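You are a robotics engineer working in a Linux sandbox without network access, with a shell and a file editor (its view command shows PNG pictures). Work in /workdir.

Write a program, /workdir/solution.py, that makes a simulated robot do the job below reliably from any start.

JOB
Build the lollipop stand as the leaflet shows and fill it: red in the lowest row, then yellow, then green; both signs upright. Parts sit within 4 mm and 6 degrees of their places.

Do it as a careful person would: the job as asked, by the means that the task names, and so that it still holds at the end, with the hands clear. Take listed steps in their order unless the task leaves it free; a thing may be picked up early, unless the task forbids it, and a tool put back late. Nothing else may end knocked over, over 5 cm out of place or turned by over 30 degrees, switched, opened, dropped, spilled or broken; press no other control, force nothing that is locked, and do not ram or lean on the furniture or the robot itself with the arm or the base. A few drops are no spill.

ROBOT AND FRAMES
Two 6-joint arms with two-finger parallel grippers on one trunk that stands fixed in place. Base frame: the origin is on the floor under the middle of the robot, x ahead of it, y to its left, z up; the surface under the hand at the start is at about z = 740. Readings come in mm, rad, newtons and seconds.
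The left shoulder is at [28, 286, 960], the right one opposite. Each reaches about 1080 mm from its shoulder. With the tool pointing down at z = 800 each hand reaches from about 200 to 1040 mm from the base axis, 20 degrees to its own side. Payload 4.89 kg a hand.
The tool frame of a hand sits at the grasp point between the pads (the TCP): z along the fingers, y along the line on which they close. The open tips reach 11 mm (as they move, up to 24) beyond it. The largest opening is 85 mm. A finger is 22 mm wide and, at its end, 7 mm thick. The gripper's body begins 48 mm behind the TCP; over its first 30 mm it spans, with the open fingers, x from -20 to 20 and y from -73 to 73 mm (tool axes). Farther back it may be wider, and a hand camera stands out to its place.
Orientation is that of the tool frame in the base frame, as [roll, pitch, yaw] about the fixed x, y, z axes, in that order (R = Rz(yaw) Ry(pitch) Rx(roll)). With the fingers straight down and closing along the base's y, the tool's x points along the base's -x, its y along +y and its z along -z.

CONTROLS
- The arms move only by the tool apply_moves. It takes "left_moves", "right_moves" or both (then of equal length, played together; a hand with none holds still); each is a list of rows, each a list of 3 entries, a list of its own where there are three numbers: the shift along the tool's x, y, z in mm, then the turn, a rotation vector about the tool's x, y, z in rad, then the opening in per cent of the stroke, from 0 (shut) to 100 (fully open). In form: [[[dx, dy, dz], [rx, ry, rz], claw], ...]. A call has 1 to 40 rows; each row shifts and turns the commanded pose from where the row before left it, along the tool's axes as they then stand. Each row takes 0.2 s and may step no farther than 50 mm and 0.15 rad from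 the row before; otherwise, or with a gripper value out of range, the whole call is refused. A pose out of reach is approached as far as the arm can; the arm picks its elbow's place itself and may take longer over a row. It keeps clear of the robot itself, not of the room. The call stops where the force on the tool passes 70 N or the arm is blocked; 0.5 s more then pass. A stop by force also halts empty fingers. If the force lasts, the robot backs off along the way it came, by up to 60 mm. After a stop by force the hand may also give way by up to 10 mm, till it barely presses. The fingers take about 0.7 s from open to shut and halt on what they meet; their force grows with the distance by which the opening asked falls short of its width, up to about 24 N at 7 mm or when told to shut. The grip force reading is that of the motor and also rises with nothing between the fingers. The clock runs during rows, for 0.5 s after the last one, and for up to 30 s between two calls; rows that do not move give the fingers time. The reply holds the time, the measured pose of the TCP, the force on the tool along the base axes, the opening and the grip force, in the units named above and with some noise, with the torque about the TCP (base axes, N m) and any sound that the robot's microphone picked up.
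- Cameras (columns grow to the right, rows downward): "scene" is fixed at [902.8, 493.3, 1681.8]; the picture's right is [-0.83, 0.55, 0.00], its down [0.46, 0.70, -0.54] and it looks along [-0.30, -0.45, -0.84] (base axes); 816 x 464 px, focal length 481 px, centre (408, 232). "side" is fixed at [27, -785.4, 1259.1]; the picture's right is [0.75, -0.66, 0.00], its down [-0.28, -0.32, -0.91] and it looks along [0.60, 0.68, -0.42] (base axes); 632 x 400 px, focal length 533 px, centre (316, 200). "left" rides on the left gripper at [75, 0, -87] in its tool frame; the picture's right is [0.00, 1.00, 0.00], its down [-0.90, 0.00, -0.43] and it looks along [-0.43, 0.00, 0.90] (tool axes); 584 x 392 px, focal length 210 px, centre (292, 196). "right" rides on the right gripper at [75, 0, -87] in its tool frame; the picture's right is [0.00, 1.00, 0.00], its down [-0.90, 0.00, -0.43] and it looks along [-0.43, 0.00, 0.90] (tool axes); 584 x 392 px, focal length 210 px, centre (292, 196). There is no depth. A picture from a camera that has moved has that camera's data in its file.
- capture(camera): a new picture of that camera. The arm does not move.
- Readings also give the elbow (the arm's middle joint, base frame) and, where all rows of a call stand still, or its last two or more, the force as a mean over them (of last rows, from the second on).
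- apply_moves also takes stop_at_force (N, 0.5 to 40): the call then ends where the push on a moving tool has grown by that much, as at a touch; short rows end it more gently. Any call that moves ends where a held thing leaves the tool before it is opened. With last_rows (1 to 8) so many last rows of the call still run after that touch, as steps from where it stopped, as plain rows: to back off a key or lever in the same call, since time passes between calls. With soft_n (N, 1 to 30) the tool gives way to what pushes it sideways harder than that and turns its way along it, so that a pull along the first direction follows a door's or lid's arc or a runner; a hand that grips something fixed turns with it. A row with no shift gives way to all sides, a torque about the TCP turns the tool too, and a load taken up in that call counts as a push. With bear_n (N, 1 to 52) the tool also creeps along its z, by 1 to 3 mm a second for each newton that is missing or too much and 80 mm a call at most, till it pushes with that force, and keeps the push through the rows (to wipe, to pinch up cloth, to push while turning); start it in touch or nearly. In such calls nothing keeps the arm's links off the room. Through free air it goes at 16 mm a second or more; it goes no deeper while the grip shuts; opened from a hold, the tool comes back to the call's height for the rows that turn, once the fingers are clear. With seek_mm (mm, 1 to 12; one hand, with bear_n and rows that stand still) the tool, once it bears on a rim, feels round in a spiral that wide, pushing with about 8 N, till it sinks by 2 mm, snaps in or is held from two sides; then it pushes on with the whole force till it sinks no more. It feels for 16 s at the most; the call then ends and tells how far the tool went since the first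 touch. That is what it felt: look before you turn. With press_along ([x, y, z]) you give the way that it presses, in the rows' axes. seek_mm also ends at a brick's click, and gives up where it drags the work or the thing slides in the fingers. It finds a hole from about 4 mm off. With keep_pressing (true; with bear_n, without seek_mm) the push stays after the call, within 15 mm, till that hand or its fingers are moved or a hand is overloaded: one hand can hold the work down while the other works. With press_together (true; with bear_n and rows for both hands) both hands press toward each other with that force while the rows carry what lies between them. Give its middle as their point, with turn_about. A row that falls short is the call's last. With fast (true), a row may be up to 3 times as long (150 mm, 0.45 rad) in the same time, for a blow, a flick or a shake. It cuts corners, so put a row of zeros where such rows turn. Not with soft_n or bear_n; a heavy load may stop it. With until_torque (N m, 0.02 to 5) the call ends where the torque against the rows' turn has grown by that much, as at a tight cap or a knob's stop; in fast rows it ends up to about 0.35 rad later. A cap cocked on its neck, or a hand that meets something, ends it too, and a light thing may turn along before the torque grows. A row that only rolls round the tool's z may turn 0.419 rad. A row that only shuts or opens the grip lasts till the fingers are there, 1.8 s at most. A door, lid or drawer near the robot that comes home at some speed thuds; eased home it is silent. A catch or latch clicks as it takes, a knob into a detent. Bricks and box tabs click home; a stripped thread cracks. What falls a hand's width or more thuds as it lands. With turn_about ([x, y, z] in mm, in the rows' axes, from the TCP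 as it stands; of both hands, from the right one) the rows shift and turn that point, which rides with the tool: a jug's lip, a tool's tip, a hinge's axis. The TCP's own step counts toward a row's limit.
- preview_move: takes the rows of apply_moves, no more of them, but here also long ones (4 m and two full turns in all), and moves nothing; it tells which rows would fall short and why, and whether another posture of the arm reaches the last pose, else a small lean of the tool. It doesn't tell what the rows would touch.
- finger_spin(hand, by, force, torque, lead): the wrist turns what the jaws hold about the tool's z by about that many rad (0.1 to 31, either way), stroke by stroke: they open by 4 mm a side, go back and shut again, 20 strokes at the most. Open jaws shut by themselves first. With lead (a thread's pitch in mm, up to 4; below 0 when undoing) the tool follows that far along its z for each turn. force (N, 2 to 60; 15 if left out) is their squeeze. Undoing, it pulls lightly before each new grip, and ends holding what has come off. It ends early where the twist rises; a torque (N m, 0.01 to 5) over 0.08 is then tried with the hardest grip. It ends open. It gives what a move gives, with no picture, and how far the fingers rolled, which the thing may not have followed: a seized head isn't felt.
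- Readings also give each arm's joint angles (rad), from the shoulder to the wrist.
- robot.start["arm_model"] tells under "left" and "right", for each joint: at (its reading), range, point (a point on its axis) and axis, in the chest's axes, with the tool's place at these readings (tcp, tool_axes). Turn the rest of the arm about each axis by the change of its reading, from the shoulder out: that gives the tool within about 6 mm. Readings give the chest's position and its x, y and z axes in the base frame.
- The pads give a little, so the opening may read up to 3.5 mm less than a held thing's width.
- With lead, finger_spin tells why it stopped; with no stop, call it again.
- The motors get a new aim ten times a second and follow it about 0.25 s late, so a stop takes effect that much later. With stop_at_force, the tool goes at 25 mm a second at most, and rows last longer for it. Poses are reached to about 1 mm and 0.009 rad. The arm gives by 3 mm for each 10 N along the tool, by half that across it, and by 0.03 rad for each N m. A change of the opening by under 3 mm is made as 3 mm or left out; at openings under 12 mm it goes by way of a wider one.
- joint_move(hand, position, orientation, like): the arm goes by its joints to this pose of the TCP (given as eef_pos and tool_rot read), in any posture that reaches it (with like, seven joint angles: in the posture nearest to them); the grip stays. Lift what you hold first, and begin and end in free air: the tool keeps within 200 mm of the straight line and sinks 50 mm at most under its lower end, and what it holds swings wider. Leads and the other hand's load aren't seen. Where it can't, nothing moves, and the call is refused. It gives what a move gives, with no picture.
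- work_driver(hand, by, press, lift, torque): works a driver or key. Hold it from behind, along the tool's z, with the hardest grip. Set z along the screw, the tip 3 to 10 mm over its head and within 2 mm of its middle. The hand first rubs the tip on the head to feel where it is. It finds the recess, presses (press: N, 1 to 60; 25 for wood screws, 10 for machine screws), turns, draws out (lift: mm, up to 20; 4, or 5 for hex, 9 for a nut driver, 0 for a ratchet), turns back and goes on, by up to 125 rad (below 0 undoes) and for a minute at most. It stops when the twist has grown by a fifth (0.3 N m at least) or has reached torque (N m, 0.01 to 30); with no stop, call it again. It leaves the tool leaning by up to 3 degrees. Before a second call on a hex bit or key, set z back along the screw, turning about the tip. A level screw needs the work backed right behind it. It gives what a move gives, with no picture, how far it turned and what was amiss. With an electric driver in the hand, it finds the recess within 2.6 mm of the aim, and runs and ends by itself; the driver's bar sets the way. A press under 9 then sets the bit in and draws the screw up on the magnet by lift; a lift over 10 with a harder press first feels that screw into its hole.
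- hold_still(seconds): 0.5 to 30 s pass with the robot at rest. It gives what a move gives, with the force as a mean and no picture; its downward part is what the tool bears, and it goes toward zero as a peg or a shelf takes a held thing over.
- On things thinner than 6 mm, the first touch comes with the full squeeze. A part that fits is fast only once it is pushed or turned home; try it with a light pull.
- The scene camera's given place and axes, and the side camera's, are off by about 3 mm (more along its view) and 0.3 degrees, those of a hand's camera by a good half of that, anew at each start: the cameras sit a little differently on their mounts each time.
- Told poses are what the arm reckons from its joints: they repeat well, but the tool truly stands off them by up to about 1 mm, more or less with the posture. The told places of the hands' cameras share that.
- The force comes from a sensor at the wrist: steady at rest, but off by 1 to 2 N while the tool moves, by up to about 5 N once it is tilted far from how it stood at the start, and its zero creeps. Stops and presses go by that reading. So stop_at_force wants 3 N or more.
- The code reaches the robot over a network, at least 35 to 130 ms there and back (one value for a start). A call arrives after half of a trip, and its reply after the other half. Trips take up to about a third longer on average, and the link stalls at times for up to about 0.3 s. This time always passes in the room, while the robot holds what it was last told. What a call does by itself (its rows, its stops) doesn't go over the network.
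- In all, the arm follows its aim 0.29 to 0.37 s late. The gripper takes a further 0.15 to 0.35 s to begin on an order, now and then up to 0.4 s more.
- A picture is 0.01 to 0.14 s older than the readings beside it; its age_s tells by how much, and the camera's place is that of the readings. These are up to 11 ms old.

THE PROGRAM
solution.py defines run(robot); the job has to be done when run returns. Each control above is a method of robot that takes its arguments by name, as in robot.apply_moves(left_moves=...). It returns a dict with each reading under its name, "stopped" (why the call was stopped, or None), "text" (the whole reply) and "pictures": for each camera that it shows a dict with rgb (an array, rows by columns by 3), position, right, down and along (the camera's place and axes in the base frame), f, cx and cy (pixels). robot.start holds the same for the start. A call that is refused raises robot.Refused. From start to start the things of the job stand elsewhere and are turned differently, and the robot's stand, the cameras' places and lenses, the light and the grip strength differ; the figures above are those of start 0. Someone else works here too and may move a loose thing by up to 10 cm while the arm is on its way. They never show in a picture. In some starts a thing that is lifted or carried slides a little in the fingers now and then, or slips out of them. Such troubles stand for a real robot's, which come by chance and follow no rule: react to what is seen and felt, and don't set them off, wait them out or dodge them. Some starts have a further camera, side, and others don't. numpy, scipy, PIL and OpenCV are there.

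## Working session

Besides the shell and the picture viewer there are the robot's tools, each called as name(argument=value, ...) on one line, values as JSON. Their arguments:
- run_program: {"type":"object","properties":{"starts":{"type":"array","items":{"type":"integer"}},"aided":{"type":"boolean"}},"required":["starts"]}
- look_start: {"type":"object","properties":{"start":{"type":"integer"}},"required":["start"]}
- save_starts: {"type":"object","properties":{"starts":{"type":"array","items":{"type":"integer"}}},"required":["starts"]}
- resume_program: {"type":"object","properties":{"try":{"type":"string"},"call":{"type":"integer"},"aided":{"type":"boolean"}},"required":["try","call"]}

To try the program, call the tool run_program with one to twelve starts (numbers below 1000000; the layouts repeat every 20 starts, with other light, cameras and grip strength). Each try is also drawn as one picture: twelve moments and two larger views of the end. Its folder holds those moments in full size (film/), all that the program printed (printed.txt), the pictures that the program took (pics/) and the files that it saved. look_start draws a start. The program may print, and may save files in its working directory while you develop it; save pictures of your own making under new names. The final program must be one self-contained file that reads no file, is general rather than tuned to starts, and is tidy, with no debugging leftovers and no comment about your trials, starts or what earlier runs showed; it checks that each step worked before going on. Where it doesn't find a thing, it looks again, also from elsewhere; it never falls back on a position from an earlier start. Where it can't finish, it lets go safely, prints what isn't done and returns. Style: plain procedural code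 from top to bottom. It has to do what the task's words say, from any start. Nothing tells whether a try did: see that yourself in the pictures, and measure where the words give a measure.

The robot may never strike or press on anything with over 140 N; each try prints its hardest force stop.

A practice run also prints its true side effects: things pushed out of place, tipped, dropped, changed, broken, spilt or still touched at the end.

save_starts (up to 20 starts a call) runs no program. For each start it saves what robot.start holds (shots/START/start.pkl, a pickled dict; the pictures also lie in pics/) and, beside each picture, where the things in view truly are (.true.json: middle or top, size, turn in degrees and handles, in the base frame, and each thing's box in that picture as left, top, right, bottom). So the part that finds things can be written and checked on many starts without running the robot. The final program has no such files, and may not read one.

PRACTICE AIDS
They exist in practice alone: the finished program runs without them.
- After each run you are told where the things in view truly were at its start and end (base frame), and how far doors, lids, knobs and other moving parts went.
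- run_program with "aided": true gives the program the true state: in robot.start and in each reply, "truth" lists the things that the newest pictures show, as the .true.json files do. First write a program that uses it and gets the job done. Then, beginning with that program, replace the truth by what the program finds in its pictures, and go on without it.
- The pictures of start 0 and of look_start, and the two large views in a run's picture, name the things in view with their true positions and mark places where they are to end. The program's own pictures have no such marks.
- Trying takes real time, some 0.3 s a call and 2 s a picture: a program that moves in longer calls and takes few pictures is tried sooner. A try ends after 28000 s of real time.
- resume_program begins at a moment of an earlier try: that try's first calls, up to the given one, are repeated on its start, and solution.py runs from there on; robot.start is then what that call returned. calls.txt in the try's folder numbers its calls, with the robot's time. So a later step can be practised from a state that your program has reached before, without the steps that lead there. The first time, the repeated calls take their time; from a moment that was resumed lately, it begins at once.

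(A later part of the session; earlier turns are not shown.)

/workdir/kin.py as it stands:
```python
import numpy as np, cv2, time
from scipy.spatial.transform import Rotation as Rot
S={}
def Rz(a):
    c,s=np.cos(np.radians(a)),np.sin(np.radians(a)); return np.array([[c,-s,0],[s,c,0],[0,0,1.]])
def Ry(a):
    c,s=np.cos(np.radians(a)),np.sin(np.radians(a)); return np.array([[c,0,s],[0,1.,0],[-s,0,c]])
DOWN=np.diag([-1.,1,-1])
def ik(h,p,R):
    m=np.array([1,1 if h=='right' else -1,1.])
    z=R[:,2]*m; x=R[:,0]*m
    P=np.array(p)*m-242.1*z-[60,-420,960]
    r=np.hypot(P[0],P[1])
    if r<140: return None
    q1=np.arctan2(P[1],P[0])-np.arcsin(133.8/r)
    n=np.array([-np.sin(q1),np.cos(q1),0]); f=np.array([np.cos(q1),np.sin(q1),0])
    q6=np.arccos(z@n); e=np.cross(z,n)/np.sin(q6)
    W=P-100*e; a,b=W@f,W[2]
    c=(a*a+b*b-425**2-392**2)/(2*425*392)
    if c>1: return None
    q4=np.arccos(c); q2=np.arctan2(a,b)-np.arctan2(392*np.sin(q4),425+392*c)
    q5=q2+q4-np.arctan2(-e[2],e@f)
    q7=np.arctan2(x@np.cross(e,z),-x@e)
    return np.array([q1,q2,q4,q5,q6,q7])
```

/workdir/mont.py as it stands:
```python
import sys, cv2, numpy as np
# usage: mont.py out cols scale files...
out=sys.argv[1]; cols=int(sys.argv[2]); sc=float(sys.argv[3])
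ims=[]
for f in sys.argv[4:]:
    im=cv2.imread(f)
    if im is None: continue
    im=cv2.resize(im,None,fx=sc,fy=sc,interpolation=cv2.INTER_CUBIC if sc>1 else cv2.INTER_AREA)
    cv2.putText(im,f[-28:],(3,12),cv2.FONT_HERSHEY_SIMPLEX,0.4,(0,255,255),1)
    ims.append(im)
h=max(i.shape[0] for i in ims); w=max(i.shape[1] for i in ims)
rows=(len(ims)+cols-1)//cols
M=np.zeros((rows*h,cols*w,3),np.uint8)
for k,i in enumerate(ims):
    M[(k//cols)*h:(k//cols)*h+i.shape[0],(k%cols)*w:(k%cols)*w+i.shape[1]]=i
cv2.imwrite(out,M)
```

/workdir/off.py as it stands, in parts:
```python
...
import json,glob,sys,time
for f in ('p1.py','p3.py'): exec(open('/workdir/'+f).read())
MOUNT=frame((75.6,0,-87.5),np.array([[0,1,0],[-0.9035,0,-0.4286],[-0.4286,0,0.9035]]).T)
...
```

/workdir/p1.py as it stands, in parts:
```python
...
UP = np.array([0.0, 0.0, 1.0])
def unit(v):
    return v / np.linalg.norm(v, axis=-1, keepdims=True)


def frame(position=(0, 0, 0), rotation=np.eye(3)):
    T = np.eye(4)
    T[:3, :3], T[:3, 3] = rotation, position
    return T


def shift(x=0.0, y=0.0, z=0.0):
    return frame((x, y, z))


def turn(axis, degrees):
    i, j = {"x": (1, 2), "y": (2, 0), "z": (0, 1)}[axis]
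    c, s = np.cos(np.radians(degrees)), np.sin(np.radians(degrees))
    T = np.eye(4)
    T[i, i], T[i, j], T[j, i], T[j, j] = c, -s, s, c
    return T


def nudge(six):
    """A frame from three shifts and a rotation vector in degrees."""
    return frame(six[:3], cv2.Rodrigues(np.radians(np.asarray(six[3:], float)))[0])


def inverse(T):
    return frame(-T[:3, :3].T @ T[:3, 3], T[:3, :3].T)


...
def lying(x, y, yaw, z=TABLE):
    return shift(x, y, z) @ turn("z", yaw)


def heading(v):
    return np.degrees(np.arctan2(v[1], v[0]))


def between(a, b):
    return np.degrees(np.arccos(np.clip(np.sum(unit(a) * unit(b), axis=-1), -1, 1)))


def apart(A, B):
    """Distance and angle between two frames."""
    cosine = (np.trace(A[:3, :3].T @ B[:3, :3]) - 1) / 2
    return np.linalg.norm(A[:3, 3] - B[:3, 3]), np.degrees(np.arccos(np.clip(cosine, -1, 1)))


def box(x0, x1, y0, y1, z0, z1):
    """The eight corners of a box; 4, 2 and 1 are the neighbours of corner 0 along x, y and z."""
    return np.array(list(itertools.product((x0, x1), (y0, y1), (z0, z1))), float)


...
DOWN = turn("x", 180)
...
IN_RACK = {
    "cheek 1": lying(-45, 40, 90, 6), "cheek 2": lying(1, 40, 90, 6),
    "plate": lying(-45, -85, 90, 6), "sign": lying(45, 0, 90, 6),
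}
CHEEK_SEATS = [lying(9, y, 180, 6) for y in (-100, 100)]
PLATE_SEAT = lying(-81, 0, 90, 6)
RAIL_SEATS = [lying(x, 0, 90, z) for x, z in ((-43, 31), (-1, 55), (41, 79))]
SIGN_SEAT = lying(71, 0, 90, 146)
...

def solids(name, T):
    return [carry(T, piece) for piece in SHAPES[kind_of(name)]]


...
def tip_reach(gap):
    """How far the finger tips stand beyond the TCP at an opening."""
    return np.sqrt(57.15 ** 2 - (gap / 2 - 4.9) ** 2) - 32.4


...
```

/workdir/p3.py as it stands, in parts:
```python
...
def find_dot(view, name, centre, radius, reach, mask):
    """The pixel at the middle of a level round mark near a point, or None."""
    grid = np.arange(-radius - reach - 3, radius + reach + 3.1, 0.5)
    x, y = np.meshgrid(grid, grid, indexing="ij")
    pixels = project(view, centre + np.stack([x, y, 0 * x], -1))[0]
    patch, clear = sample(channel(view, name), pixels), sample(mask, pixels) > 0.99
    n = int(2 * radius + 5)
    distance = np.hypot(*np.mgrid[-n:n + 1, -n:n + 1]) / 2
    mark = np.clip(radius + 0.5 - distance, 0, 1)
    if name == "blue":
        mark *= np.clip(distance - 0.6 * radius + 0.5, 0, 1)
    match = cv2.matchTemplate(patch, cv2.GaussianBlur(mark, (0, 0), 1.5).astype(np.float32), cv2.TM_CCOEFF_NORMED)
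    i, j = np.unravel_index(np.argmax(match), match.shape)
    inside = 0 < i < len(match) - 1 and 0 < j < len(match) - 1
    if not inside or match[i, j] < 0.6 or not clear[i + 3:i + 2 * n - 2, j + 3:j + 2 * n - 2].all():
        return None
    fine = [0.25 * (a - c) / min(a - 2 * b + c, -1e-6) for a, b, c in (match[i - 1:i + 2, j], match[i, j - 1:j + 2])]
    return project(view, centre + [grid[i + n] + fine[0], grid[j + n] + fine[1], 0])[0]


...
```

View /workdir/v/a.png

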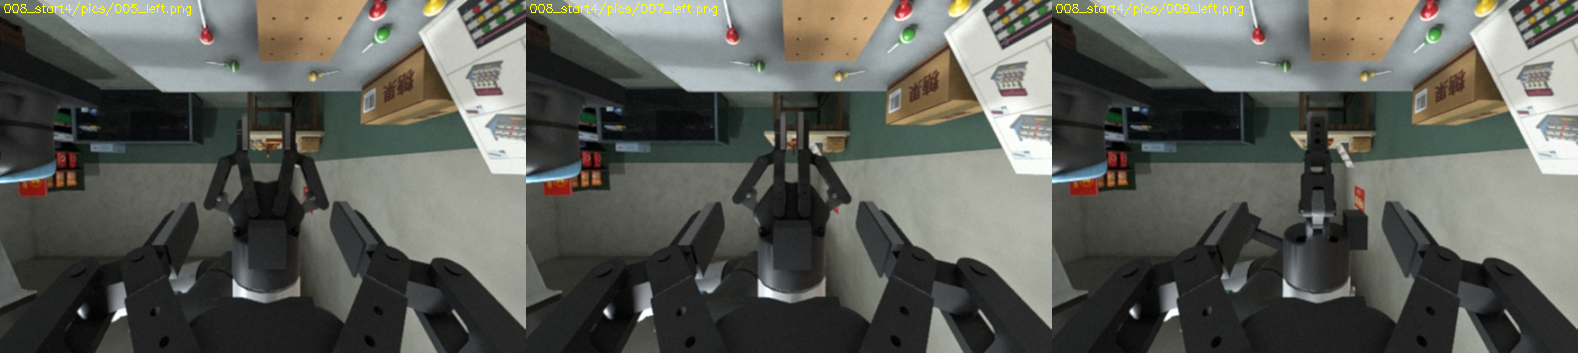

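```bash
cd /workdir && cat > p2.py <<'EOF'

# ---------------------------------------------------------------- reach and clearance
# A solid is a row of 16 numbers: middle, axes, half sizes, and a radius by which the box is rounded out.

JOINT_RANGE = np.array([[-165, 165], [-90, 108], [14, 158], [-62, 268], [25, 155], [-170, 170]])
SHOULDER = np.array([60.0, -420.0, 960.0])
MIRROR = {"right": np.array([1.0, 1.0, 1.0]), "left": np.array([1.0, -1.0, 1.0])}


def solid(T, half=(0, 0, 0), radius=0.0):
    return np.concatenate([T[:3, 3], T[:3, :3].ravel(), half, [radius]])


def boxed(pieces, radius=0.0):
    rows = []
    for corners in pieces:
        edges = corners[[4, 2, 1]] - corners[0]
        rows.append(solid(frame(corners.mean(0), unit(edges).T), np.linalg.norm(edges, axis=1) / 2, radius))
    return rows


def placed(poses, solids):
    """Solids carried along by each of some frames: an array of poses by solids by 16."""
    solids, R = np.asarray(solids), poses[:, None, :3, :3]
    middle = (R @ solids[:, :3, None])[..., 0] + poses[:, None, :3, 3]
    axes = (R @ solids[:, 3:12].reshape(-1, 3, 3)).reshape(len(poses), -1, 9)
    return np.concatenate([middle, axes, np.broadcast_to(solids[:, 12:], middle.shape[:2] + (4,))], -1)


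def separation(a, b):
    """A lower bound of the distance within each pair of solids; below zero where they overlap."""
    Ra, Rb = a[:, 3:12].reshape(-1, 3, 3), b[:, 3:12].reshape(-1, 3, 3)
    R = Ra.transpose(0, 2, 1) @ Rb
    t = np.einsum("nij,ni->nj", Ra, b[:, :3] - a[:, :3])
    back = np.einsum("nij,ni->nj", R, t)
    own, other = np.broadcast_to(np.eye(3), R.shape), R.transpose(0, 2, 1)
    nearest = [t - np.clip(t, -a[:, 12:15], a[:, 12:15]), np.einsum("nij,nj->ni", R, back - np.clip(back, -b[:, 12:15], b[:, 12:15]))]
    axes = np.concatenate([own, other, np.cross(own[:, :, None], other[:, None]).reshape(-1, 9, 3), np.stack(nearest, 1)], 1)
    length = np.linalg.norm(axes, axis=-1)
    gaps = np.abs(axes @ t[..., None]) - np.abs(axes) @ a[:, 12:15, None] - np.abs(axes @ R) @ b[:, 12:15, None]
    return np.where(length > 1e-6, gaps[..., 0] / (length + 1e-12), -99).max(1) - a[:, 15] - b[:, 15]


def nearness(moving, obstacles, far=30.0):
    """For each set of moving solids, the least distance to the obstacles, counted up to far."""
    obstacles = np.asarray(obstacles)
    flat = moving.reshape(-1, 16)
    size = np.linalg.norm(flat[:, 12:15], axis=1) + flat[:, 15] + far
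    least, pairs = np.full(len(flat), far), []
    for k, obstacle in enumerate(obstacles):
        local = np.abs((flat[:, :3] - obstacle[:3]) @ obstacle[3:12].reshape(3, 3)) - obstacle[12:15]
        near = np.flatnonzero((np.maximum(local, 0) ** 2).sum(1) < (size + obstacle[15]) ** 2)
        pairs.append(np.stack([near, np.full(len(near), k)]))
    i, k = np.hstack(pairs)
    np.minimum.at(least, i, separation(flat[i], obstacles[k]))
    return least.reshape(moving.shape[:2]).min(1)


def posture(side, poses):
    """The arm's joint angles at each tool pose, whether it reaches them, and points along its links."""
    z, x = poses[:, :3, 2] * MIRROR[side], poses[:, :3, 0] * MIRROR[side]
    wrist = poses[:, :3, 3] * MIRROR[side] - 242.1 * z - SHOULDER
    radius = np.hypot(wrist[:, 0], wrist[:, 1])
    pan = np.arctan2(wrist[:, 1], wrist[:, 0]) - np.arcsin(133.8 / np.maximum(radius, 134))
    ahead = np.stack([np.cos(pan), np.sin(pan), 0 * pan], -1)
    across = np.cross(UP, ahead)
    link = unit(np.cross(z, across) + 1e-9)
    forearm_end = wrist - 100 * link
    out, up = (forearm_end * ahead).sum(1), forearm_end[:, 2]
    cosine = np.clip((out ** 2 + up ** 2 - 425 ** 2 - 392 ** 2) / (2 * 425 * 392), -1, 1)
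    elbow = np.arccos(cosine)
    lift = np.arctan2(out, up) - np.arctan2(392 * np.sin(elbow), 425 + 392 * cosine)
    pitch = lift + elbow - np.arctan2(-link[:, 2], (link * ahead).sum(1))
    roll = np.arctan2((x * np.cross(link, z)).sum(1), -(x * link).sum(1))
    joints = np.degrees(np.stack([pan, lift, elbow, pitch, np.arccos(np.clip((z * across).sum(1), -1, 1)), roll], -1))
    reached = ((joints > JOINT_RANGE[:, 0]) & (joints < JOINT_RANGE[:, 1])).all(1) & (radius > 260)
    elbow_at = 425 * (np.sin(lift)[:, None] * ahead + np.cos(lift)[:, None] * UP)
    forearm = [elbow_at + share * (forearm_end - 127 * across - elbow_at) for share in (0.4, 0.6, 0.8, 1.0)]
    points = np.stack([wrist + 55 * z, wrist, wrist - 25 * z, forearm_end, forearm_end - 60 * across] + forearm, 1)
    return joints, reached, (points + SHOULDER) * MIRROR[side]


def hand_solids(gap):
    """The hand in its tool frame; the farther from the finger tips, the more margin is built in."""
    face, tip = gap / 2, tip_reach(gap)
    solids = boxed([box(-20, 20, -70, 70, -92, -50), box(-57, -30, -23, 23, -123, -80), box(38, 105, -22, 22, -125, -82)], 2)
    solids.append(solid(shift(z=-150), (12, 12, 34), 29))
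    for side in (1, -1):
        flip = [1, side, 1]
        solids += boxed([box(-11, 11, face, face + 7.5, tip - 38, tip) * flip, box(-7, 7, face, face + 12.5, tip - 38, tip - 5) * flip])
        solids += boxed([box(-14, 14, face - 2, face + 31, -36, tip - 38) * flip, box(-19, 19, 8, face / 2 + 52, -50, -34) * flip], 1)
    return solids


def clearance(side, poses, gap, obstacles, load=()):
    """How far hand, load and arm stay from the obstacles at each pose; -99 where the arm does not reach."""
    poses = np.asarray(poses)
    _, reached, points = posture(side, poses)
    result = np.full(len(poses), -99.0)
    if reached.any():
        arm = np.tile(solid(np.eye(4), radius=58), (reached.sum(), points.shape[1], 1))
        arm[..., :3] = points[reached]
        result[reached] = nearness(np.hstack([placed(poses[reached], hand_solids(gap) + list(load)), arm]), obstacles)
    return result


def line(A, B, step=45.0, extra_turn=0.0, step_angle=8.0):
    """Poses from A (left out) to B: straight, with the tool's axis swinging over while it rolls about it."""
    axis = np.cross(A[:3, 2], B[:3, 2])
    swing = unit(axis + 1e-12) * between(A[:3, 2], B[:3, 2])
    roll = heading(((nudge([0, 0, 0, *swing]) @ A)[:3, :3].T @ B[:3, :3])[:, 0]) + extra_turn
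    n = int(max(apart(A, B)[0] / step, np.hypot(np.linalg.norm(swing), roll) / step_angle)) + 1
    poses = []
    for share in np.arange(1, n + 1) / n:
        rotation = (nudge([0, 0, 0, *(share * swing)]) @ A @ turn("z", share * roll))[:3, :3]
        poses.append(frame(A[:3, 3] + share * (B[:3, 3] - A[:3, 3]), rotation))
    return poses


def raised(side, T, height):
    """A pose lifted to a height, and drawn in toward the shoulder as far as the arm needs."""
    inward = unit((SHOULDER * MIRROR[side] - T[:3, 3]) * [1, 1, 0])
    poses = np.array([shift(*(inward * d + UP * max(height - T[2, 3], 0))) @ T for d in range(0, 300, 20)])
    return poses[np.argmax(posture(side, poses)[0][:, 2] > 28)]


def route(side, start, goal, gap, obstacles, load=()):
    """The lowest way from pose to pose that stays clear, or None."""
    ends = clearance(side, [start, goal], gap, obstacles, load)
    for height in (0, 860, 920, 980, 1040, 1100, 1160):
        A, B = (raised(side, T, height) if height else T for T in (start, goal))
        middle = shift(*((A[:3, 3] + B[:3, 3]) / 2)) @ DOWN
        for stops in ([B], [frame(middle[:3, 3], line(A, B, 1e9, 0, 999)[0][:3, :3]), B])[:1]:
            for extra_turn in (0, 360, -360):
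                up, across, down = line(start, A, 15), line(A, B, 15, extra_turn, 4), line(B, goal, 15)
                joints, reached, _ = posture(side, np.array(up + across + down))
                if reached[1:].all() and np.abs(np.diff(joints, axis=0)).max() < 30:
                    room = clearance(side, up + across + down, gap, obstacles, load)
                    far = [np.array([apart(T, end)[0] + apart(T, end)[1] for T in up + across + down]) for end in (start, goal)]
                    needed = np.minimum(15, np.minimum(ends[0] - 2 + 0.04 * far[0], ends[1] - 2 + 0.04 * far[1]))
                    if (room > needed).all():
                        way = line(start, A) + line(A, B, extra_turn=extra_turn) + line(B, goal)
                        return [T for T, before in zip(way, [start] + way) if sum(apart(T, before)) > 0.01] or [goal]
    return None
EOF
sed -i '/middle = shift(\*((A/d' p2.py
python - <<'EOF'
import re
s=open('/workdir/p2.py').read()
i=s.index("        for stops in ([B]"); j=s.index("    return None",i)
body=s[i:j].split('\n')[1:]
s=s[:i]+'\n'.join(l[4:] if l.startswith('    ') else l for l in body)+s[j:]
open('/workdir/p2.py','w').write(s)
EOF
sed -i 's/^def solids(name, T):/def pieces_of(name, T):/' p1.py; sed -i 's/solids(/pieces_of(/g' t1.py
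sed -i "s/for f in ('p1.py','p3.py')/for f in ('p1.py','p2.py','p3.py')/" off.py
tail -22 p2.py
cat > t2.py <<'EOF'
from off import *
import kin
np.set_printoptions(precision=1,suppress=True)
P=np.array([shift(600,100,900)@turn('z',140)@turn('y',20)@DOWN, shift(535.1,167.8,989.2)@turn('z',180)@DOWN])
j,r,pts=posture('left',P); print(j,r,np.degrees(kin.ik('left',P[0,:3,3],P[0,:3,:3])),np.degrees([0.237, 0.138, 1.824, 1.962, 1.571, 0.237])); print(pts[1])
obs=boxed([box(0,1200,-800,800,700,740)])+boxed(pieces_of('cheek',lying(700,300,100,746)))+boxed(pieces_of('sign',lying(745,300,100,746)))
t=time.time()
for z in (80,84,88,92): print(z,clearance('left',[lying(700,300,100,746)@shift(-22,0,z)@turn('z',a)@DOWN for a in (0,180)],20,obs))
print(time.time()-t)
t=time.time(); w=route('left',P[1],lying(700,300,100,746)@shift(-22,0,188)@DOWN,20,obs); print(len(w),time.time()-t)
EOF
python t2.py
```

```text
    """A pose lifted to a height, and drawn in toward the shoulder as far as the arm needs."""
    inward = unit((SHOULDER * MIRROR[side] - T[:3, 3]) * [1, 1, 0])
    poses = np.array([shift(*(inward * d + UP * max(height - T[2, 3], 0))) @ T for d in range(0, 300, 20)])
    return poses[np.argmax(posture(side, poses)[0][:, 2] > 28)]


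def route(side, start, goal, gap, obstacles, load=()):
    """The lowest way from pose to pose that stays clear, or None."""
    ends = clearance(side, [start, goal], gap, obstacles, load)
    for height in (0, 860, 920, 980, 1040, 1100, 1160):
        A, B = (raised(side, T, height) if height else T for T in (start, goal))
        for extra_turn in (0, 360, -360):
            up, across, down = line(start, A, 15), line(A, B, 15, extra_turn, 4), line(B, goal, 15)
            joints, reached, _ = posture(side, np.array(up + across + down))
            if reached[1:].all() and np.abs(np.diff(joints, axis=0)).max() < 30:
                room = clearance(side, up + across + down, gap, obstacles, load)
                far = [np.array([apart(T, end)[0] + apart(T, end)[1] for T in up + across + down]) for end in (start, goal)]
                needed = np.minimum(15, np.minimum(ends[0] - 2 + 0.04 * far[0], ends[1] - 2 + 0.04 * far[1]))
                if (room > needed).all():
                    way = line(start, A) + line(A, B, extra_turn=extra_turn) + line(B, goal)
                    return [T for T, before in zip(way, [start] + way) if sum(apart(T, before)) > 0.01] or [goal]
    return None
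[[ 15.1  19.9 112.4 150.5  81.7 -23.6]
 [ 13.6   7.9 104.5 112.4  90.   13.6]] [ True  True] [ 15.1  19.9 112.4 150.5  81.7 -23.6] [ 13.6   7.9 104.5 112.4  90.   13.6]
[[ 535.1  167.8 1176.3]
 [ 535.1  167.8 1231.3]
 [ 535.1  167.8 1256.3]
 [ 437.9  191.2 1231.3]
 [ 452.   249.6 1231.3]
 [ 257.3  369.6 1321.1]
 [ 327.4  351.3 1291.2]
 [ 397.5  333.  1261.2]
 [ 467.7  314.7 1231.3]]
80 [-2. -0.]
84 [1.6 1.6]
88 [5.5 5.5]
92 [7. 7.]
0.005444526672363281
11 0.0052585601806640625
```

```bash
cd /workdir && cat runs/006_start14/pics/002_left.json; echo; cat > p4.py <<'EOF'

# ---------------------------------------------------------------- working the robot

class Setback(Exception):
    """A step did not go as it should."""


MOUNT = frame((75.6, 0, -87.5), np.array([[0, 1, 0], [-0.9035, 0, -0.4286], [-0.4286, 0, 0.9035]]).T)
hands = {}
things = {}


def note(reply):
    for side, hand in hands.items():
        hand["pose"] = frame(reply[side + "_eef_pos"], Rotation.from_euler("xyz", reply[side + "_tool_rot"]).as_matrix())
        hand["gap"] = reply[side + "_finger_gap"]


def drive(robot, side, poses, opening=None, **options):
    """Leads a hand through poses that lie a row apart; returns why it was stopped, or None."""
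    hand = hands[side]
    hand["opening"] = hand["opening"] if opening is None else opening
    for first in range(0, len(poses), 40):
        rows = []
        for T in poses[first:first + 40]:
            step, hand["aim"] = inverse(hand["aim"]) @ T, T
            rows.append([step[:3, 3].tolist(), Rotation.from_matrix(step[:3, :3]).as_rotvec().tolist(), hand["opening"] / 0.85])
        reply = robot.apply_moves(**{side + "_moves": rows}, **options)
        note(reply)
        if DEBUG: log(side, len(rows), options, reply)
        distance, angle = apart(hand["aim"], hand["pose"])
        if reply["stopped"] or distance > 4 or angle > 2 or "bear_n" in options:
            hand["aim"] = hand["pose"]
            return reply["stopped"] or (None if "bear_n" in options else "fell short")
    return None


def slide(robot, side, goal, step=45.0, **options):
    return drive(robot, side, line(hands[side]["aim"], goal, step), **options)


def grip(robot, side, opening):
    drive(robot, side, [hands[side]["aim"]], opening)
    return hands[side]["gap"]
EOF
cat > dbg.py <<'EOF'

DEBUG = True
np.set_printoptions(precision=1, suppress=True, linewidth=200)
def six(T):
    return np.concatenate([T[:3, 3], Rotation.from_matrix(T[:3, :3]).as_rotvec(degrees=True)])
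def log(side, n, options, reply):
    h = hands[side]
    print(f"   . {side[0]} t{reply['time']:.0f} n{n} {options or ''} at{h['pose'][:3,3]} err{six(inverse(h['aim']) @ h['pose'])} F{reply[side + '_wrist_force']} gap{h['gap']}",
          reply['stopped'] or '', [l for l in reply['text'].split('\n') if 'sound' in l.lower() or 'seek' in l.lower()] or '')
EOF
cat > exp.py <<'EOF'

def run(robot):
    for side in ("left","right"): hands[side]={"opening":85.0}
    note(robot.start)
    for h in hands.values(): h["aim"]=h["pose"]
    tr=json.loads(TRUTH)
    B=lying(*tr[0]['centre'][:2],tr[0]['yaw']+90)
    sg=[t for t in tr if t['name']=='pink sign'][0]
    K=lying(*sg['centre'][:2],sg['yaw']+90)@shift(-45)
    W={n:K@T for n,T in IN_RACK.items()}
    for i,t in enumerate([t for t in tr if t['name']=='white rail']): W[f'rail {i}']=lying(*t['centre'][:2],t['yaw'])
    def obs(skip=None):
        return boxed([box(0,1200,-800,800,700,740)])+sum([boxed(pieces_of(n,T)) for n,T in W.items() if n!=skip],[])+boxed(pieces_of('base',B))
    def go(side,goal,skip=None,load=(),opening=None):
        w=route(side,hands[side]['aim'],goal,opening or hands[side]['gap'],obs(skip),load)
        drive(robot,side,w,opening)
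    s='left'
    go('right',shift(640,-330,900)@turn('z',90)@turn('y',-45)@DOWN)
    def do(name,seat,G,hover,depth,lift,op):
        print('==',name)
        T=W[name]
        go(s,shift(z=110)@T@G,opening=85); robot.capture(camera=s)
        slide(robot,s,shift(z=40)@T@G,opening=op)
        slide(robot,s,T@G,20)
        grip(robot,s,0)
        slide(robot,s,shift(z=lift)@T@G,20)
        load=boxed(pieces_of(name,inverse(G)))
        go(s,shift(z=depth+hover+40)@seat@G,name,load); robot.capture(camera=s)
        slide(robot,s,shift(z=depth+hover)@seat@G); robot.capture(camera=s)
        r=slide(robot,s,shift(z=-3)@seat@G,3,stop_at_force=6)
        print('depth',six(inverse(seat@G)@hands[s]['pose']))
        robot.capture(camera=s)
        grip(robot,s,op)
        slide(robot,s,shift(z=40)@seat@G,20)
        slide(robot,s,shift(z=120)@seat@G,opening=85); robot.capture(camera=s); robot.capture(camera='right')
        W[name]=seat
    G=shift(-22,0,88)@DOWN
    do('cheek 1',B@CHEEK_SEATS[0],G,5,12,30,20)
    do('cheek 2',B@CHEEK_SEATS[1],G,5,12,30,20)
    do('plate',B@PLATE_SEAT,shift(0,0,44)@DOWN,5,12,30,20)
    for i in range(3):
        T=W[f'rail {i}']
        # camera toward the robot
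        f=turn('z',90) if (T@turn('z',90))[0,0]<0 else turn('z',-90)
        do(f'rail {i}',B@RAIL_SEATS[i],shift(0,0,29)@DOWN,5,12,30,40)
    do('sign',B@SIGN_SEAT,shift(0,0,90)@DOWN,5,20,30,20)
EOF
cat > build.sh <<'EOF'
#!/bin/bash
# build.sh file... : concatenates
cat "$@" > /workdir/solution.py && python -m py_compile /workdir/solution.py
EOF
chmod +x build.sh
python - <<'EOF'
import json
t=json.load(open('/workdir/shots/14/pics/000_scene.true.json'))['things']
open('/workdir/tr.py','w').write("import json\nTRUTH='''"+json.dumps([{k:x[k] for k in('name','centre','yaw')} for x in t])+"'''\n")
EOF
./build.sh p1.py p2.py p3.py p4.py dbg.py tr.py exp.py
```

```text
{"position": [509.5, 260.0, 1164.3], "right": [-0.0001, 1.0, 0.0021], "down": [0.9827, -0.0004, 0.185], "along": [0.185, 0.0022, -0.9827], "f": 210.3, "cx": 292.0, "cy": 196.0, "age_s": 0.018}
```

run_program(starts=[14])

```text
start 14: the program ran to its end; ended at 158 s after 120 calls; force stops 0; side effects: none; picture: runs/009_start14/film.png
truly, at the start (base frame, mm): stand base middle [600.0, -15.0, 749.0], turned -90.0 degrees; stepped cheek middle [746.0, 366.0, 826.0], turned -78.0 degrees; stepped cheek middle [701.0, 356.0, 826.0], turned -78.0 degrees; price plate middle [728.0, 234.0, 767.0], turned -78.0 degrees; pink sign middle [798.0, 336.0, 793.0], turned -78.0 degrees; white rail middle [345.0, 135.0, 752.0], turned -102.0 degrees; strawberry lollipop middle [664.0, -161.0, 748.0], turned -66.0 degrees; strawberry lollipop middle [436.0, -70.0, 748.0], turned -99.0 degrees; strawberry lollipop middle [423.0, -330.0, 748.0], turned -23.0 degrees; strawberry lollipop middle [720.0, -455.0, 748.0], turned 180.0 degrees; white rail middle [535.0, 268.0, 752.0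], turned -70.0 degrees; lemon lollipop middle [761.0, -110.0, 748.0], turned 58.0 degrees; lemon lollipop middle [758.0, -157.0, 748.0], turned 61.0 degrees; lemon lollipop middle [590.0, -168.0, 748.0], turned -70.0 degrees; lemon lollipop middle [762.0, -311.0, 748.0], turned -145.0 degrees; white rail middle [625.0, 292.0, 752.0], turned -86.0 degrees
truly, at the end (base frame, mm): stand base middle [600.0, -15.0, 749.0], turned -90.0 degrees; stepped cheek middle [609.0, 85.0, 826.0], turned 0.0 degrees; stepped cheek middle [609.0, -115.0, 826.0], turned 0.0 degrees; price plate middle [519.0, -15.0, 767.0], turned -90.0 degrees; pink sign middle [671.0, -15.0, 923.0], turned -90.0 degrees; white rail middle [382.0, 127.0, 752.0], turned -100.0 degrees; strawberry lollipop middle [664.0, -161.0, 748.0], turned -66.0 degrees; strawberry lollipop middle [436.0, -70.0, 748.0], turned -99.0 degrees; strawberry lollipop middle [423.0, -330.0, 748.0], turned -23.0 degrees; strawberry lollipop middle [720.0, -455.0, 748.0], turned 180.0 degrees; white rail middle [599.0, -15.0, 807.0], turned 90.0 degrees; lemon lollipop middle [761.0, -110.0, 748.0], turned 58.0 degrees; lemon lollipop middle [758.0, -157.0, 748.0], turned 61.0 degrees; lemon lollipop middle [590.0, -168.0, 748.0], turned -70.0 degrees; lemon lollipop middle [762.0, -311.0, 748.0], turned -145.0 degrees; white rail middle [641.0, -16.0, 831.0], turned 90.0 degrees

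   . l t118 n23  at[625.5 292.1 880.3] err[-0.1 -0.5 -1.3  0.2  0.2  0.2] F[1.0, -0.1, 0.5] gap84.8  
   . l t120 n2  at[625.3 292.  810. ] err[ 0.  -0.3 -1.   0.2 -0.2  0.3] F[1.0, 0.2, 0.5] gap40.0  
   . l t122 n3  at[626.  292.  769.9] err[ 0.1 -1.  -0.9  0.2 -0.2  0.3] F[0.9, 0.1, 0.9] gap40.0  
   . l t123 n1  at[626.1 292.  770.1] err[ 0.1 -1.1 -1.1  0.2 -0.2  0.3] F[1.0, 0.0, 0.9] gap24.0  
   . l t124 n2  at[625.7 292.1 800.2] err[-0.1 -0.7 -1.2  0.2 -0.2  0.3] F[0.7, 0.7, -0.5] gap24.0  
   . l t131 n30  at[640.9 -15.4 905.3] err[-0.4 -0.1 -0.3 -0.2 -0.3 -0. ] F[0.7, -0.1, -0.1] gap24.0  
   . l t132 n1  at[640.7 -15.  865.8] err[ 0.  -0.3 -0.8 -0.1  0.1 -0. ] F[0.6, 0.5, -0.3] gap24.0  
   . l t134 n7 {'stop_at_force': 6} at[641.1 -15.2 852.5] err[-0.2  0.1 -7.5 -0.  -0.1 -0. ] F[0.8, 0.3, 0.5] gap24.0 stopped in row 7 (left hand): the force on the tool changed by as much as was asked; the commanded pose now lies on the row's line, as far along as the tool got 
depth [-0.2  0.1 -4.5 -0.  -0.1 -0. ]
   . l t135 n1  at[641.1 -15.2 852.5] err[0. 0. 0. 0. 0. 0.] F[0.7, 0.1, 0.0] gap40.0  
   . l t136 n2  at[641.1 -15.1 887.9] err[-0.1  0.1  0.1  0.1  0.2 -0. ] F[1.2, 0.0, -0.4] gap40.0  
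   . l t138 n2  at[640.5 -15.  967.9] err[ 0.  -0.5  0.1 -0.   0.2 -0. ] F[1.3, 0.1, -0.2] gap85.2  
== sign
   . l t141 n9  at[798.  335.8 948.3] err[-0.2 -0.  -2.3 -0.1  0.3  0.2] F[0.6, 0.0, 0.1] gap85.2  
   . l t143 n2  at[798.1 335.8 877.8] err[-0.2  0.1 -1.8 -0.2  0.2  0.2] F[0.9, 0.0, -0.2] gap19.9  
   . l t144 n3  at[798.4 335.7 838.2] err[-0.4  0.3 -2.2 -0.1  0.2  0.2] F[1.1, 0.3, 0.4] gap19.9  
   . l t146 n1  at[798.4 335.8 838.2] err[-0.3  0.3 -2.2 -0.1  0.2  0.1] F[0.6, 0.0, 0.3] gap4.0  
   . l t147 n2  at[798.  335.7 867.7] err[-0.3 -0.1 -1.7 -0.1  0.2  0.2] F[1.5, -0.1, -0.5] gap4.0  
   . l t150 n11  at[ 670.4  -15.6 1040.9] err[-0.6 -0.6  0.1 -0.1  0.3  0.2] F[0.9, 0.4, -0.9] gap4.0  
   . l t151 n1  at[ 670.2  -15.8 1001. ] err[-0.8 -0.8  0.  -0.1  0.3  0.1] F[0.6, -0.1, 0.0] gap4.0  
   . l t153 n10 {'stop_at_force': 6} at[670.6 -14.8 973.1] err[ 0.2 -0.4 -0.1 -0.2  0.2 -0. ] F[1.0, 0.2, -0.2] gap4.0  
depth [ 0.2 -0.4  2.9 -0.2  0.2 -0. ]
   . l t155 n1  at[670.9 -15.1 973.1] err[-0.1 -0.1 -0.1 -0.1  0.2  0.1] F[0.9, 0.1, 0.3] gap19.9  
   . l t156 n3  at[ 670.7  -14.9 1015.7] err[ 0.1 -0.3  0.3 -0.2  0.2  0.1] F[1.0, 0.4, -0.5] gap19.9  
   . l t158 n2  at[ 670.7  -15.7 1096.3] err[-0.7 -0.3 -0.3  0.1  0.2  0.1] F[0.7, -0.2, -0.4] gap85.2
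```

```bash
cd /workdir; cut -c1-150 runs/009_start14/printed.txt | head -75; ls runs/009_start14/pics/*.png | xargs -n1 basename | tr '\n' ' '
```

```text
   . r t3 n13  at[ 639.7 -330.   900.6] err[ 0.4 -0.3 -0.4 -0.  -0.   0.2] F[2.1, -0.5, 0.7] gap85.2  
== cheek 1
   . l t6 n10  at[706.4 334.1 944.6] err[-0.8  0.  -0.6  0.1 -0.3  0.1] F[0.2, -0.2, 0.8] gap85.2  
   . l t7 n2  at[706.7 334.2 874.5] err[-0.8  0.3 -0.5  0.   0.   0. ] F[0.0, 0.3, 0.0] gap19.9  
   . l t8 n3  at[706.7 334.2 833.7] err[-0.8  0.3  0.3  0.   0.   0. ] F[0.5, 0.2, 0.7] gap19.9  
   . l t10 n1  at[706.9 334.1 834.6] err[-0.9  0.5 -0.6  0.   0.   0. ] F[0.4, 0.1, 1.3] gap6.0  
   . l t11 n2  at[706.9 334.2 864.2] err[-0.8  0.5 -0.2  0.   0.   0. ] F[0.9, 0.5, -0.7] gap6.0  
   . l t14 n14  at[ 630.7 -115.9  891.4] err[ 0.3 -0.9 -0.4 -0.1 -0.1  0.1] F[0.7, 0.2, -0.9] gap6.0  
   . l t15 n1  at[ 630.9 -115.7  851.1] err[ 0.1 -0.7 -0.1  0.  -0.1 -0. ] F[0.5, 0.8, -0.8] gap6.0  
   . l t18 n7 {'stop_at_force': 6} at[ 631.3 -115.3  834.5] err[-0.3 -0.3 -3.5  0.  -0.1 -0. ] F[0.6, 0.7, 0.7] gap6.0 stopped in row 7 (left hand): t
depth [-0.3 -0.3 -0.5  0.  -0.1 -0. ]
   . l t19 n1  at[ 631.3 -115.3  834.5] err[0. 0. 0. 0. 0. 0.] F[0.3, 0.5, 0.6] gap19.9  
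   . l t21 n2  at[ 631.  -115.1  874. ] err[ 0.  -0.1  0.   0.  -0.1 -0. ] F[0.1, 0.3, 0.0] gap19.9  
   . l t22 n2  at[ 630.7 -115.   954.2] err[ 0.3  0.  -0.2 -0.   0.4  0. ] F[0.7, 0.4, -0.2] gap85.2  
== cheek 2
   . l t25 n11  at[751.3 344.7 944.4] err[ 0.2  0.1 -0.4  0.1 -0.1  0.1] F[1.2, -0.1, 0.3] gap85.2  
   . l t27 n2  at[751.6 344.3 874.1] err[-0.2  0.3 -0.1  0.2  0.1  0.1] F[0.5, 0.3, 0.5] gap20.4  
   . l t28 n3  at[752.  344.2 833.9] err[-0.4  0.7  0.1  0.2  0.   0. ] F[0.8, 0.4, 0.5] gap20.4  
   . l t30 n1  at[752.  344.2 833.9] err[-0.4  0.7  0.1  0.2  0.   0. ] F[0.8, 0.5, 0.6] gap6.0  
   . l t31 n2  at[751.9 344.2 864.3] err[-0.4  0.6 -0.3  0.2  0.   0.1] F[0.3, 0.3, -0.6] gap6.0  
   . l t34 n13  at[631.2  85.  891.9] err[-0.2  0.  -0.9 -0.   0.1 -0.1] F[1.1, 0.4, -0.5] gap6.0  
   . l t35 n1  at[630.9  85.1 851.3] err[ 0.1  0.1 -0.3 -0.   0.1  0. ] F[0.7, 0.1, -0.6] gap6.0  
   . l t38 n7 {'stop_at_force': 6} at[631.6  84.9 833.8] err[-0.6 -0.1 -2.8 -0.   0.1  0. ] F[0.8, 0.2, 0.8] gap6.0 stopped in row 7 (left hand): the 
depth [-0.6 -0.1  0.2 -0.   0.1  0. ]
   . l t39 n1  at[631.6  84.9 833.8] err[0. 0. 0. 0. 0. 0.] F[0.8, 0.4, 1.0] gap19.9  
   . l t40 n3  at[630.3  84.6 874.1] err[ 0.7 -0.4 -0.1 -0.   0.1  0. ] F[0.6, 0.3, -0.1] gap19.9  
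   . l t42 n2  at[630.3  84.9 954.3] err[ 0.7 -0.1 -0.3  0.1 -0.2  0. ] F[0.7, 0.4, 0.0] gap85.2  
== plate
   . l t45 n10  at[727.5 234.  900. ] err[-0.1 -0.2 -0.   0.  -0.3  0.4] F[0.2, -0.2, -0.5] gap85.2  
   . l t47 n2  at[727.6 233.8 830.4] err[-0.3 -0.1 -0.4 -0.2 -0.1  0.2] F[0.9, 0.4, 0.3] gap20.4  
   . l t48 n3  at[727.4 234.3 790.3] err[ 0.2 -0.2 -0.3 -0.2 -0.1  0.2] F[0.9, 0.3, 0.4] gap20.4  
   . l t50 n1  at[727.4 234.6 790. ] err[ 0.5 -0.1  0.  -0.2 -0.   0.2] F[1.1, 0.3, 0.1] gap4.0  
   . l t51 n2  at[727.1 234.3 820.2] err[ 0.3 -0.5 -0.2 -0.1 -0.   0.2] F[1.0, 1.1, -0.5] gap4.0  
   . l t54 n15  at[518.5 -14.8 846.8] err[ 0.2 -0.5  0.2  0.  -0.  -0. ] F[0.8, 0.4, -0.3] gap4.0  
   . l t55 n1  at[518.3 -14.6 807.7] err[ 0.4 -0.7 -0.7  0.  -0.  -0. ] F[0.9, 0.1, 0.3] gap4.0  
   . l t58 n7 {'stop_at_force': 6} at[518.9 -14.8 789.7] err[ 0.2 -0.1 -2.7  0.  -0.  -0. ] F[0.6, 0.4, 1.0] gap4.0 stopped in row 7 (left hand): the 
depth [ 0.2 -0.1  0.3  0.  -0.  -0. ]
   . l t59 n1  at[518.8 -14.8 789.7] err[ 0.  -0.1  0.   0.   0.   0. ] F[0.7, 0.4, 0.0] gap19.9  
   . l t60 n3  at[518.7 -15.1 829.8] err[-0.1 -0.3  0.2  0.  -0.  -0. ] F[1.0, 0.8, 0.2] gap19.9  
   . l t62 n2  at[518.5 -14.8 910.1] err[ 0.2 -0.5 -0.1 -0.2 -0.1 -0. ] F[0.6, 0.5, 0.5] gap85.2  
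== rail 0
   . l t67 n22  at[344.4 135.5 878.7] err[-0.4  0.7  0.3  0.2 -0.1 -0.1] F[0.6, -0.1, 0.2] gap85.2  
   . l t69 n2  at[344.5 135.4 809.2] err[-0.3  0.6 -0.2  0.   0.1 -0.1] F[0.7, 0.2, -0.4] gap40.0  
   . l t70 n3  at[344.6 135.2 769.2] err[-0.1  0.4 -0.2  0.   0.1 -0.1] F[0.9, 0.2, 0.3] gap40.0  
   . l t72 n1  at[344.6 135.2 769.4] err[-0.1  0.4 -0.4  0.   0.1 -0.1] F[0.8, 0.2, 0.4] gap24.0  
   . l t73 n2  at[344.3 135.2 799. ] err[-0.1  0.7  0.   0.   0.1 -0.1] F[0.7, 0.6, -0.4] gap24.0  
   . l t74 n25  at[359.3 125.3 859.8] err[ 140.3 -197.7   -2.8   -0.1   -0.2 -156.5] F[0.6, 0.5, 0.0] gap0.0 stopped in row 4 (left hand): the held th
   . l t79 n20  at[557.2 -15.  817.7] err[ 0.   0.2 -0.7  0.1 -0.1 -0.1] F[0.7, 0.6, 0.2] gap0.0  
   . l t81 n7 {'stop_at_force': 6} at[556.9 -14.8 797.2] err[ 0.2 -0.1 -0.2  0.1 -0.2 -0.2] F[0.7, 0.8, 0.4] gap0.0  
depth [ 0.2 -0.1  2.8  0.1 -0.2 -0.2]
   . l t83 n1  at[556.9 -14.8 797.2] err[ 0.2 -0.1 -0.2  0.1 -0.2 -0.2] F[0.5, 0.6, 0.3] gap40.0  
   . l t84 n3  at[556.9 -15.2 840.2] err[-0.2 -0.1 -0.2  0.1 -0.2 -0.2] F[0.7, 0.4, 0.0] gap40.0  
   . l t86 n2  at[557.5 -15.2 920.2] err[-0.2  0.5 -0.2  0.  -0.2 -0.2] F[0.7, 0.6, 0.3] gap85.2  
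== rail 1
   . l t92 n26  at[534.7 267.6 878.3] err[ 0.3  0.4  0.7 -0.2  0.1 -0.1] F[0.8, -0.1, 0.1] gap85.2  
   . l t94 n2  at[534.9 268.  807.9] err[-0.   0.1  1.1  0.2 -0.1  0. ] F[0.7, 0.1, 0.3] gap40.0  
   . l t95 n3  at[535.3 267.9 768.3] err[ 0.2 -0.2  0.7  0.2 -0.1  0. ] F[0.8, 0.5, 0.0] gap40.0  
   . l t96 n1  at[535.2 267.9 768.4] err[ 0.2 -0.2  0.6  0.2 -0.1  0. ] F[0.5, 0.9, 0.3] gap24.0  
   . l t97 n2  at[534.9 268.  798.8] err[-0.   0.1  0.2  0.2 -0.1  0. ] F[0.5, 0.2, -1.3] gap24.0  
   . l t105 n34  at[599.5 -14.6 880.2] err[ 0.4  0.5  0.8  0.1 -0.1 -0.3] F[1.1, 0.5, -0.7] gap24.0  
   . l t106 n1  at[599.5 -14.7 841.4] err[ 0.3  0.5 -0.4  0.  -0.2 -0.3] F[0.6, 0.5, -0.8] gap24.0  
   . l t108 n7 {'stop_at_force': 6} at[599.5 -14.8 823.6] err[ 0.2  0.5 -2.6  0.1 -0.1 -0.2] F[0.4, 0.3, 1.5] gap24.0 stopped in row 7 (left hand): th
depth [ 0.2  0.5  0.4  0.1 -0.1 -0.2]
   . l t110 n1  at[599.4 -14.8 823.6] err[ 0.  -0.1  0.   0.   0.   0. ] F[0.7, 0.1, 0.8] gap40.4  
   . l t111 n3  at[598.7 -15.4 863.5] err[-0.4 -0.3  0.5  0.1 -0.1 -0.2] F[0.8, 0.2, 0.0] gap40.4  
   . l t113 n2  at[598.7 -15.3 943.7] err[-0.3 -0.3  0.3 -0.2  0.4  0.2] F[0.9, 0.2, -0.2] gap84.8  
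== rail 2
   . l t118 n23  at[625.5 292.1 880.3] err[-0.1 -0.5 -1.3  0.2  0.2  0.2] F[1.0, -0.1, 0.5] gap84.8  
   . l t120 n2  at[625.3 292.  810. ] err[ 0.  -0.3 -1.   0.2 -0.2  0.3] F[1.0, 0.2, 0.5] gap40.0  
   . l t122 n3  at[626.  292.  769.9] err[ 0.1 -1.  -0.9  0.2 -0.2  0.3] F[0.9, 0.1, 0.9] gap40.0  
   . l t123 n1  at[626.1 292.  770.1] err[ 0.1 -1.1 -1.1  0.2 -0.2  0.3] F[1.0, 0.0, 0.9] gap24.0  
   . l t124 n2  at[625.7 292.1 800.2] err[-0.1 -0.7 -1.2  0.2 -0.2  0.3] F[0.7, 0.7, -0.5] gap24.0  
   . l t131 n30  at[640.9 -15.4 905.3] err[-0.4 -0.1 -0.3 -0.2 -0.3 -0. ] F[0.7, -0.1, -0.1] gap24.0  
   . l t132 n1  at[640.7 -15.  865.8] err[ 0.  -0.3 -0.8 -0.1  0.1 -0. ] F[0.6, 0.5, -0.3] gap24.0  
   . l t134 n7 {'stop_at_force': 6} at[641.1 -15.2 852.5] err[-0.2  0.1 -7.5 -0.  -0.1 -0. ] F[0.8, 0.3, 0.5] gap24.0 stopped in row 7 (left hand): th
000_left.png 000_right.png 000_scene.png 000_side.png 004_left.png 011_left.png 013_left.png 015_left.png 020_left.png 021_right.png 023_left.png 031_left.png 033_left.png 035_left.png 040_left.png 041_right.png 043_left.png 051_left.png 053_left.png 055_left.png 060_left.png 061_right.png 064_left.png 071_left.png 074_left.png 076_left.png 081_left.png 082_right.png 085_left.png 093_left.png 095_left.png 097_left.png 102_left.png 103_right.png 106_left.png 113_left.png 115_left.png 117_left.png 122_left.png 123_right.png 125_left.png 132_left.png 134_left.png 137_left.png 141_left.png 142_right.png 
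```

View /workdir/runs/009_start14/film.png

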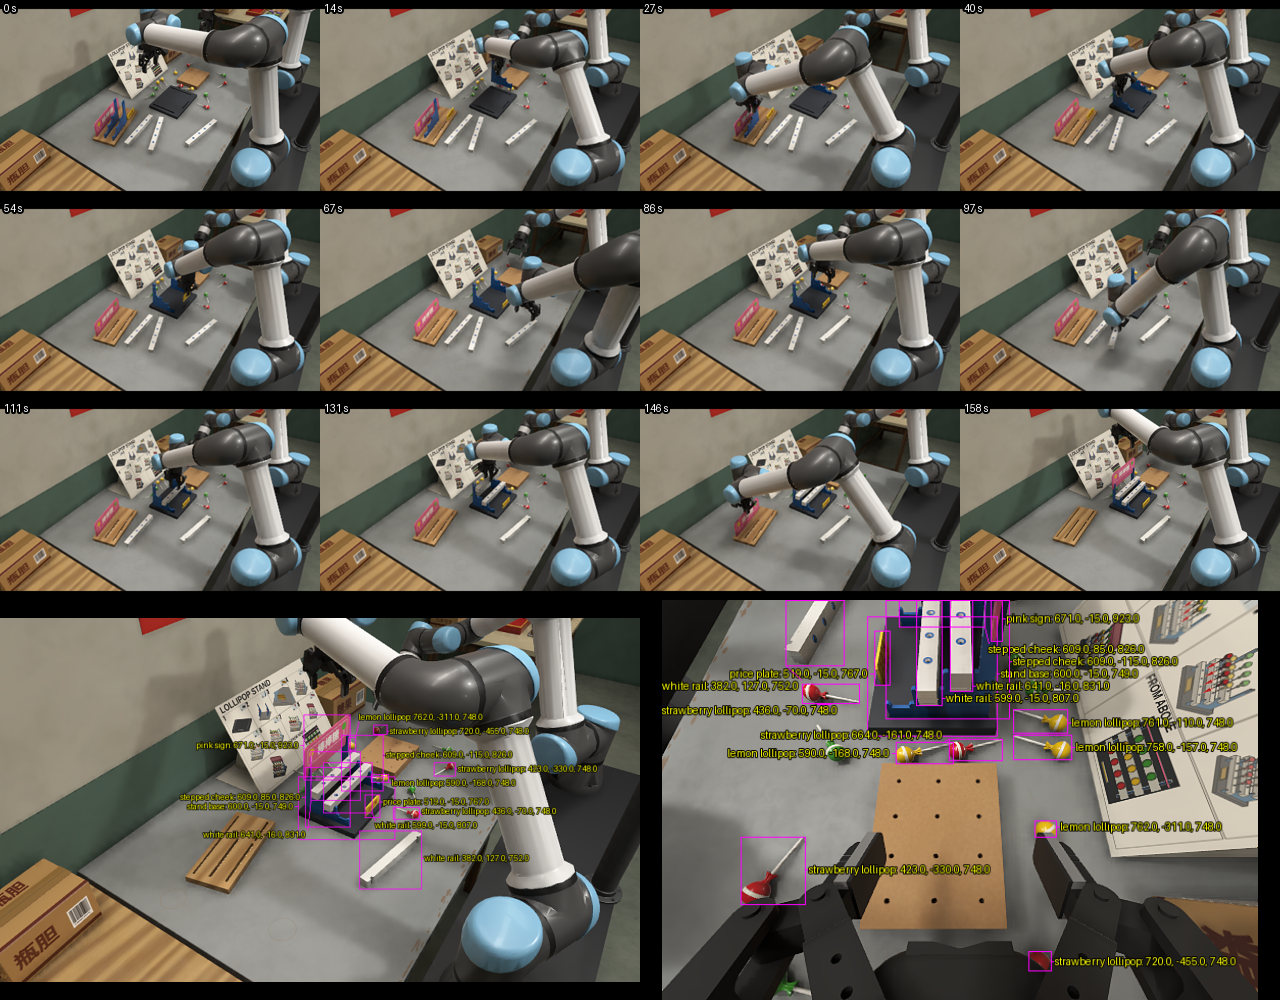

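```bash
cd /workdir && grep -n "held th" runs/009_start14/printed.txt | cut -c100-500; sed -n 66,76p runs/009_start14/calls.txt | cut -c1-200; P=runs/009_start14/pics; python mont.py v/a.png 3 0.9 $P/023_left.png $P/033_left.png $P/040_left.png $P/053_left.png $P/095_left.png $P/134_left.png
```

```text
 0.0] gap0.0 stopped in row 4 (left hand): the held thing left the tool; the commanded pose is now the measured one 
66 83.9 s apply_moves
67 85.6 s apply_moves
68 85.7 s capture
69 85.8 s capture
70 91.7 s apply_moves
71 91.8 s capture
72 93.5 s apply_moves
73 94.8 s apply_moves
74 96.3 s apply_moves
75 97.4 s apply_moves
76 105.0 s apply_moves
```

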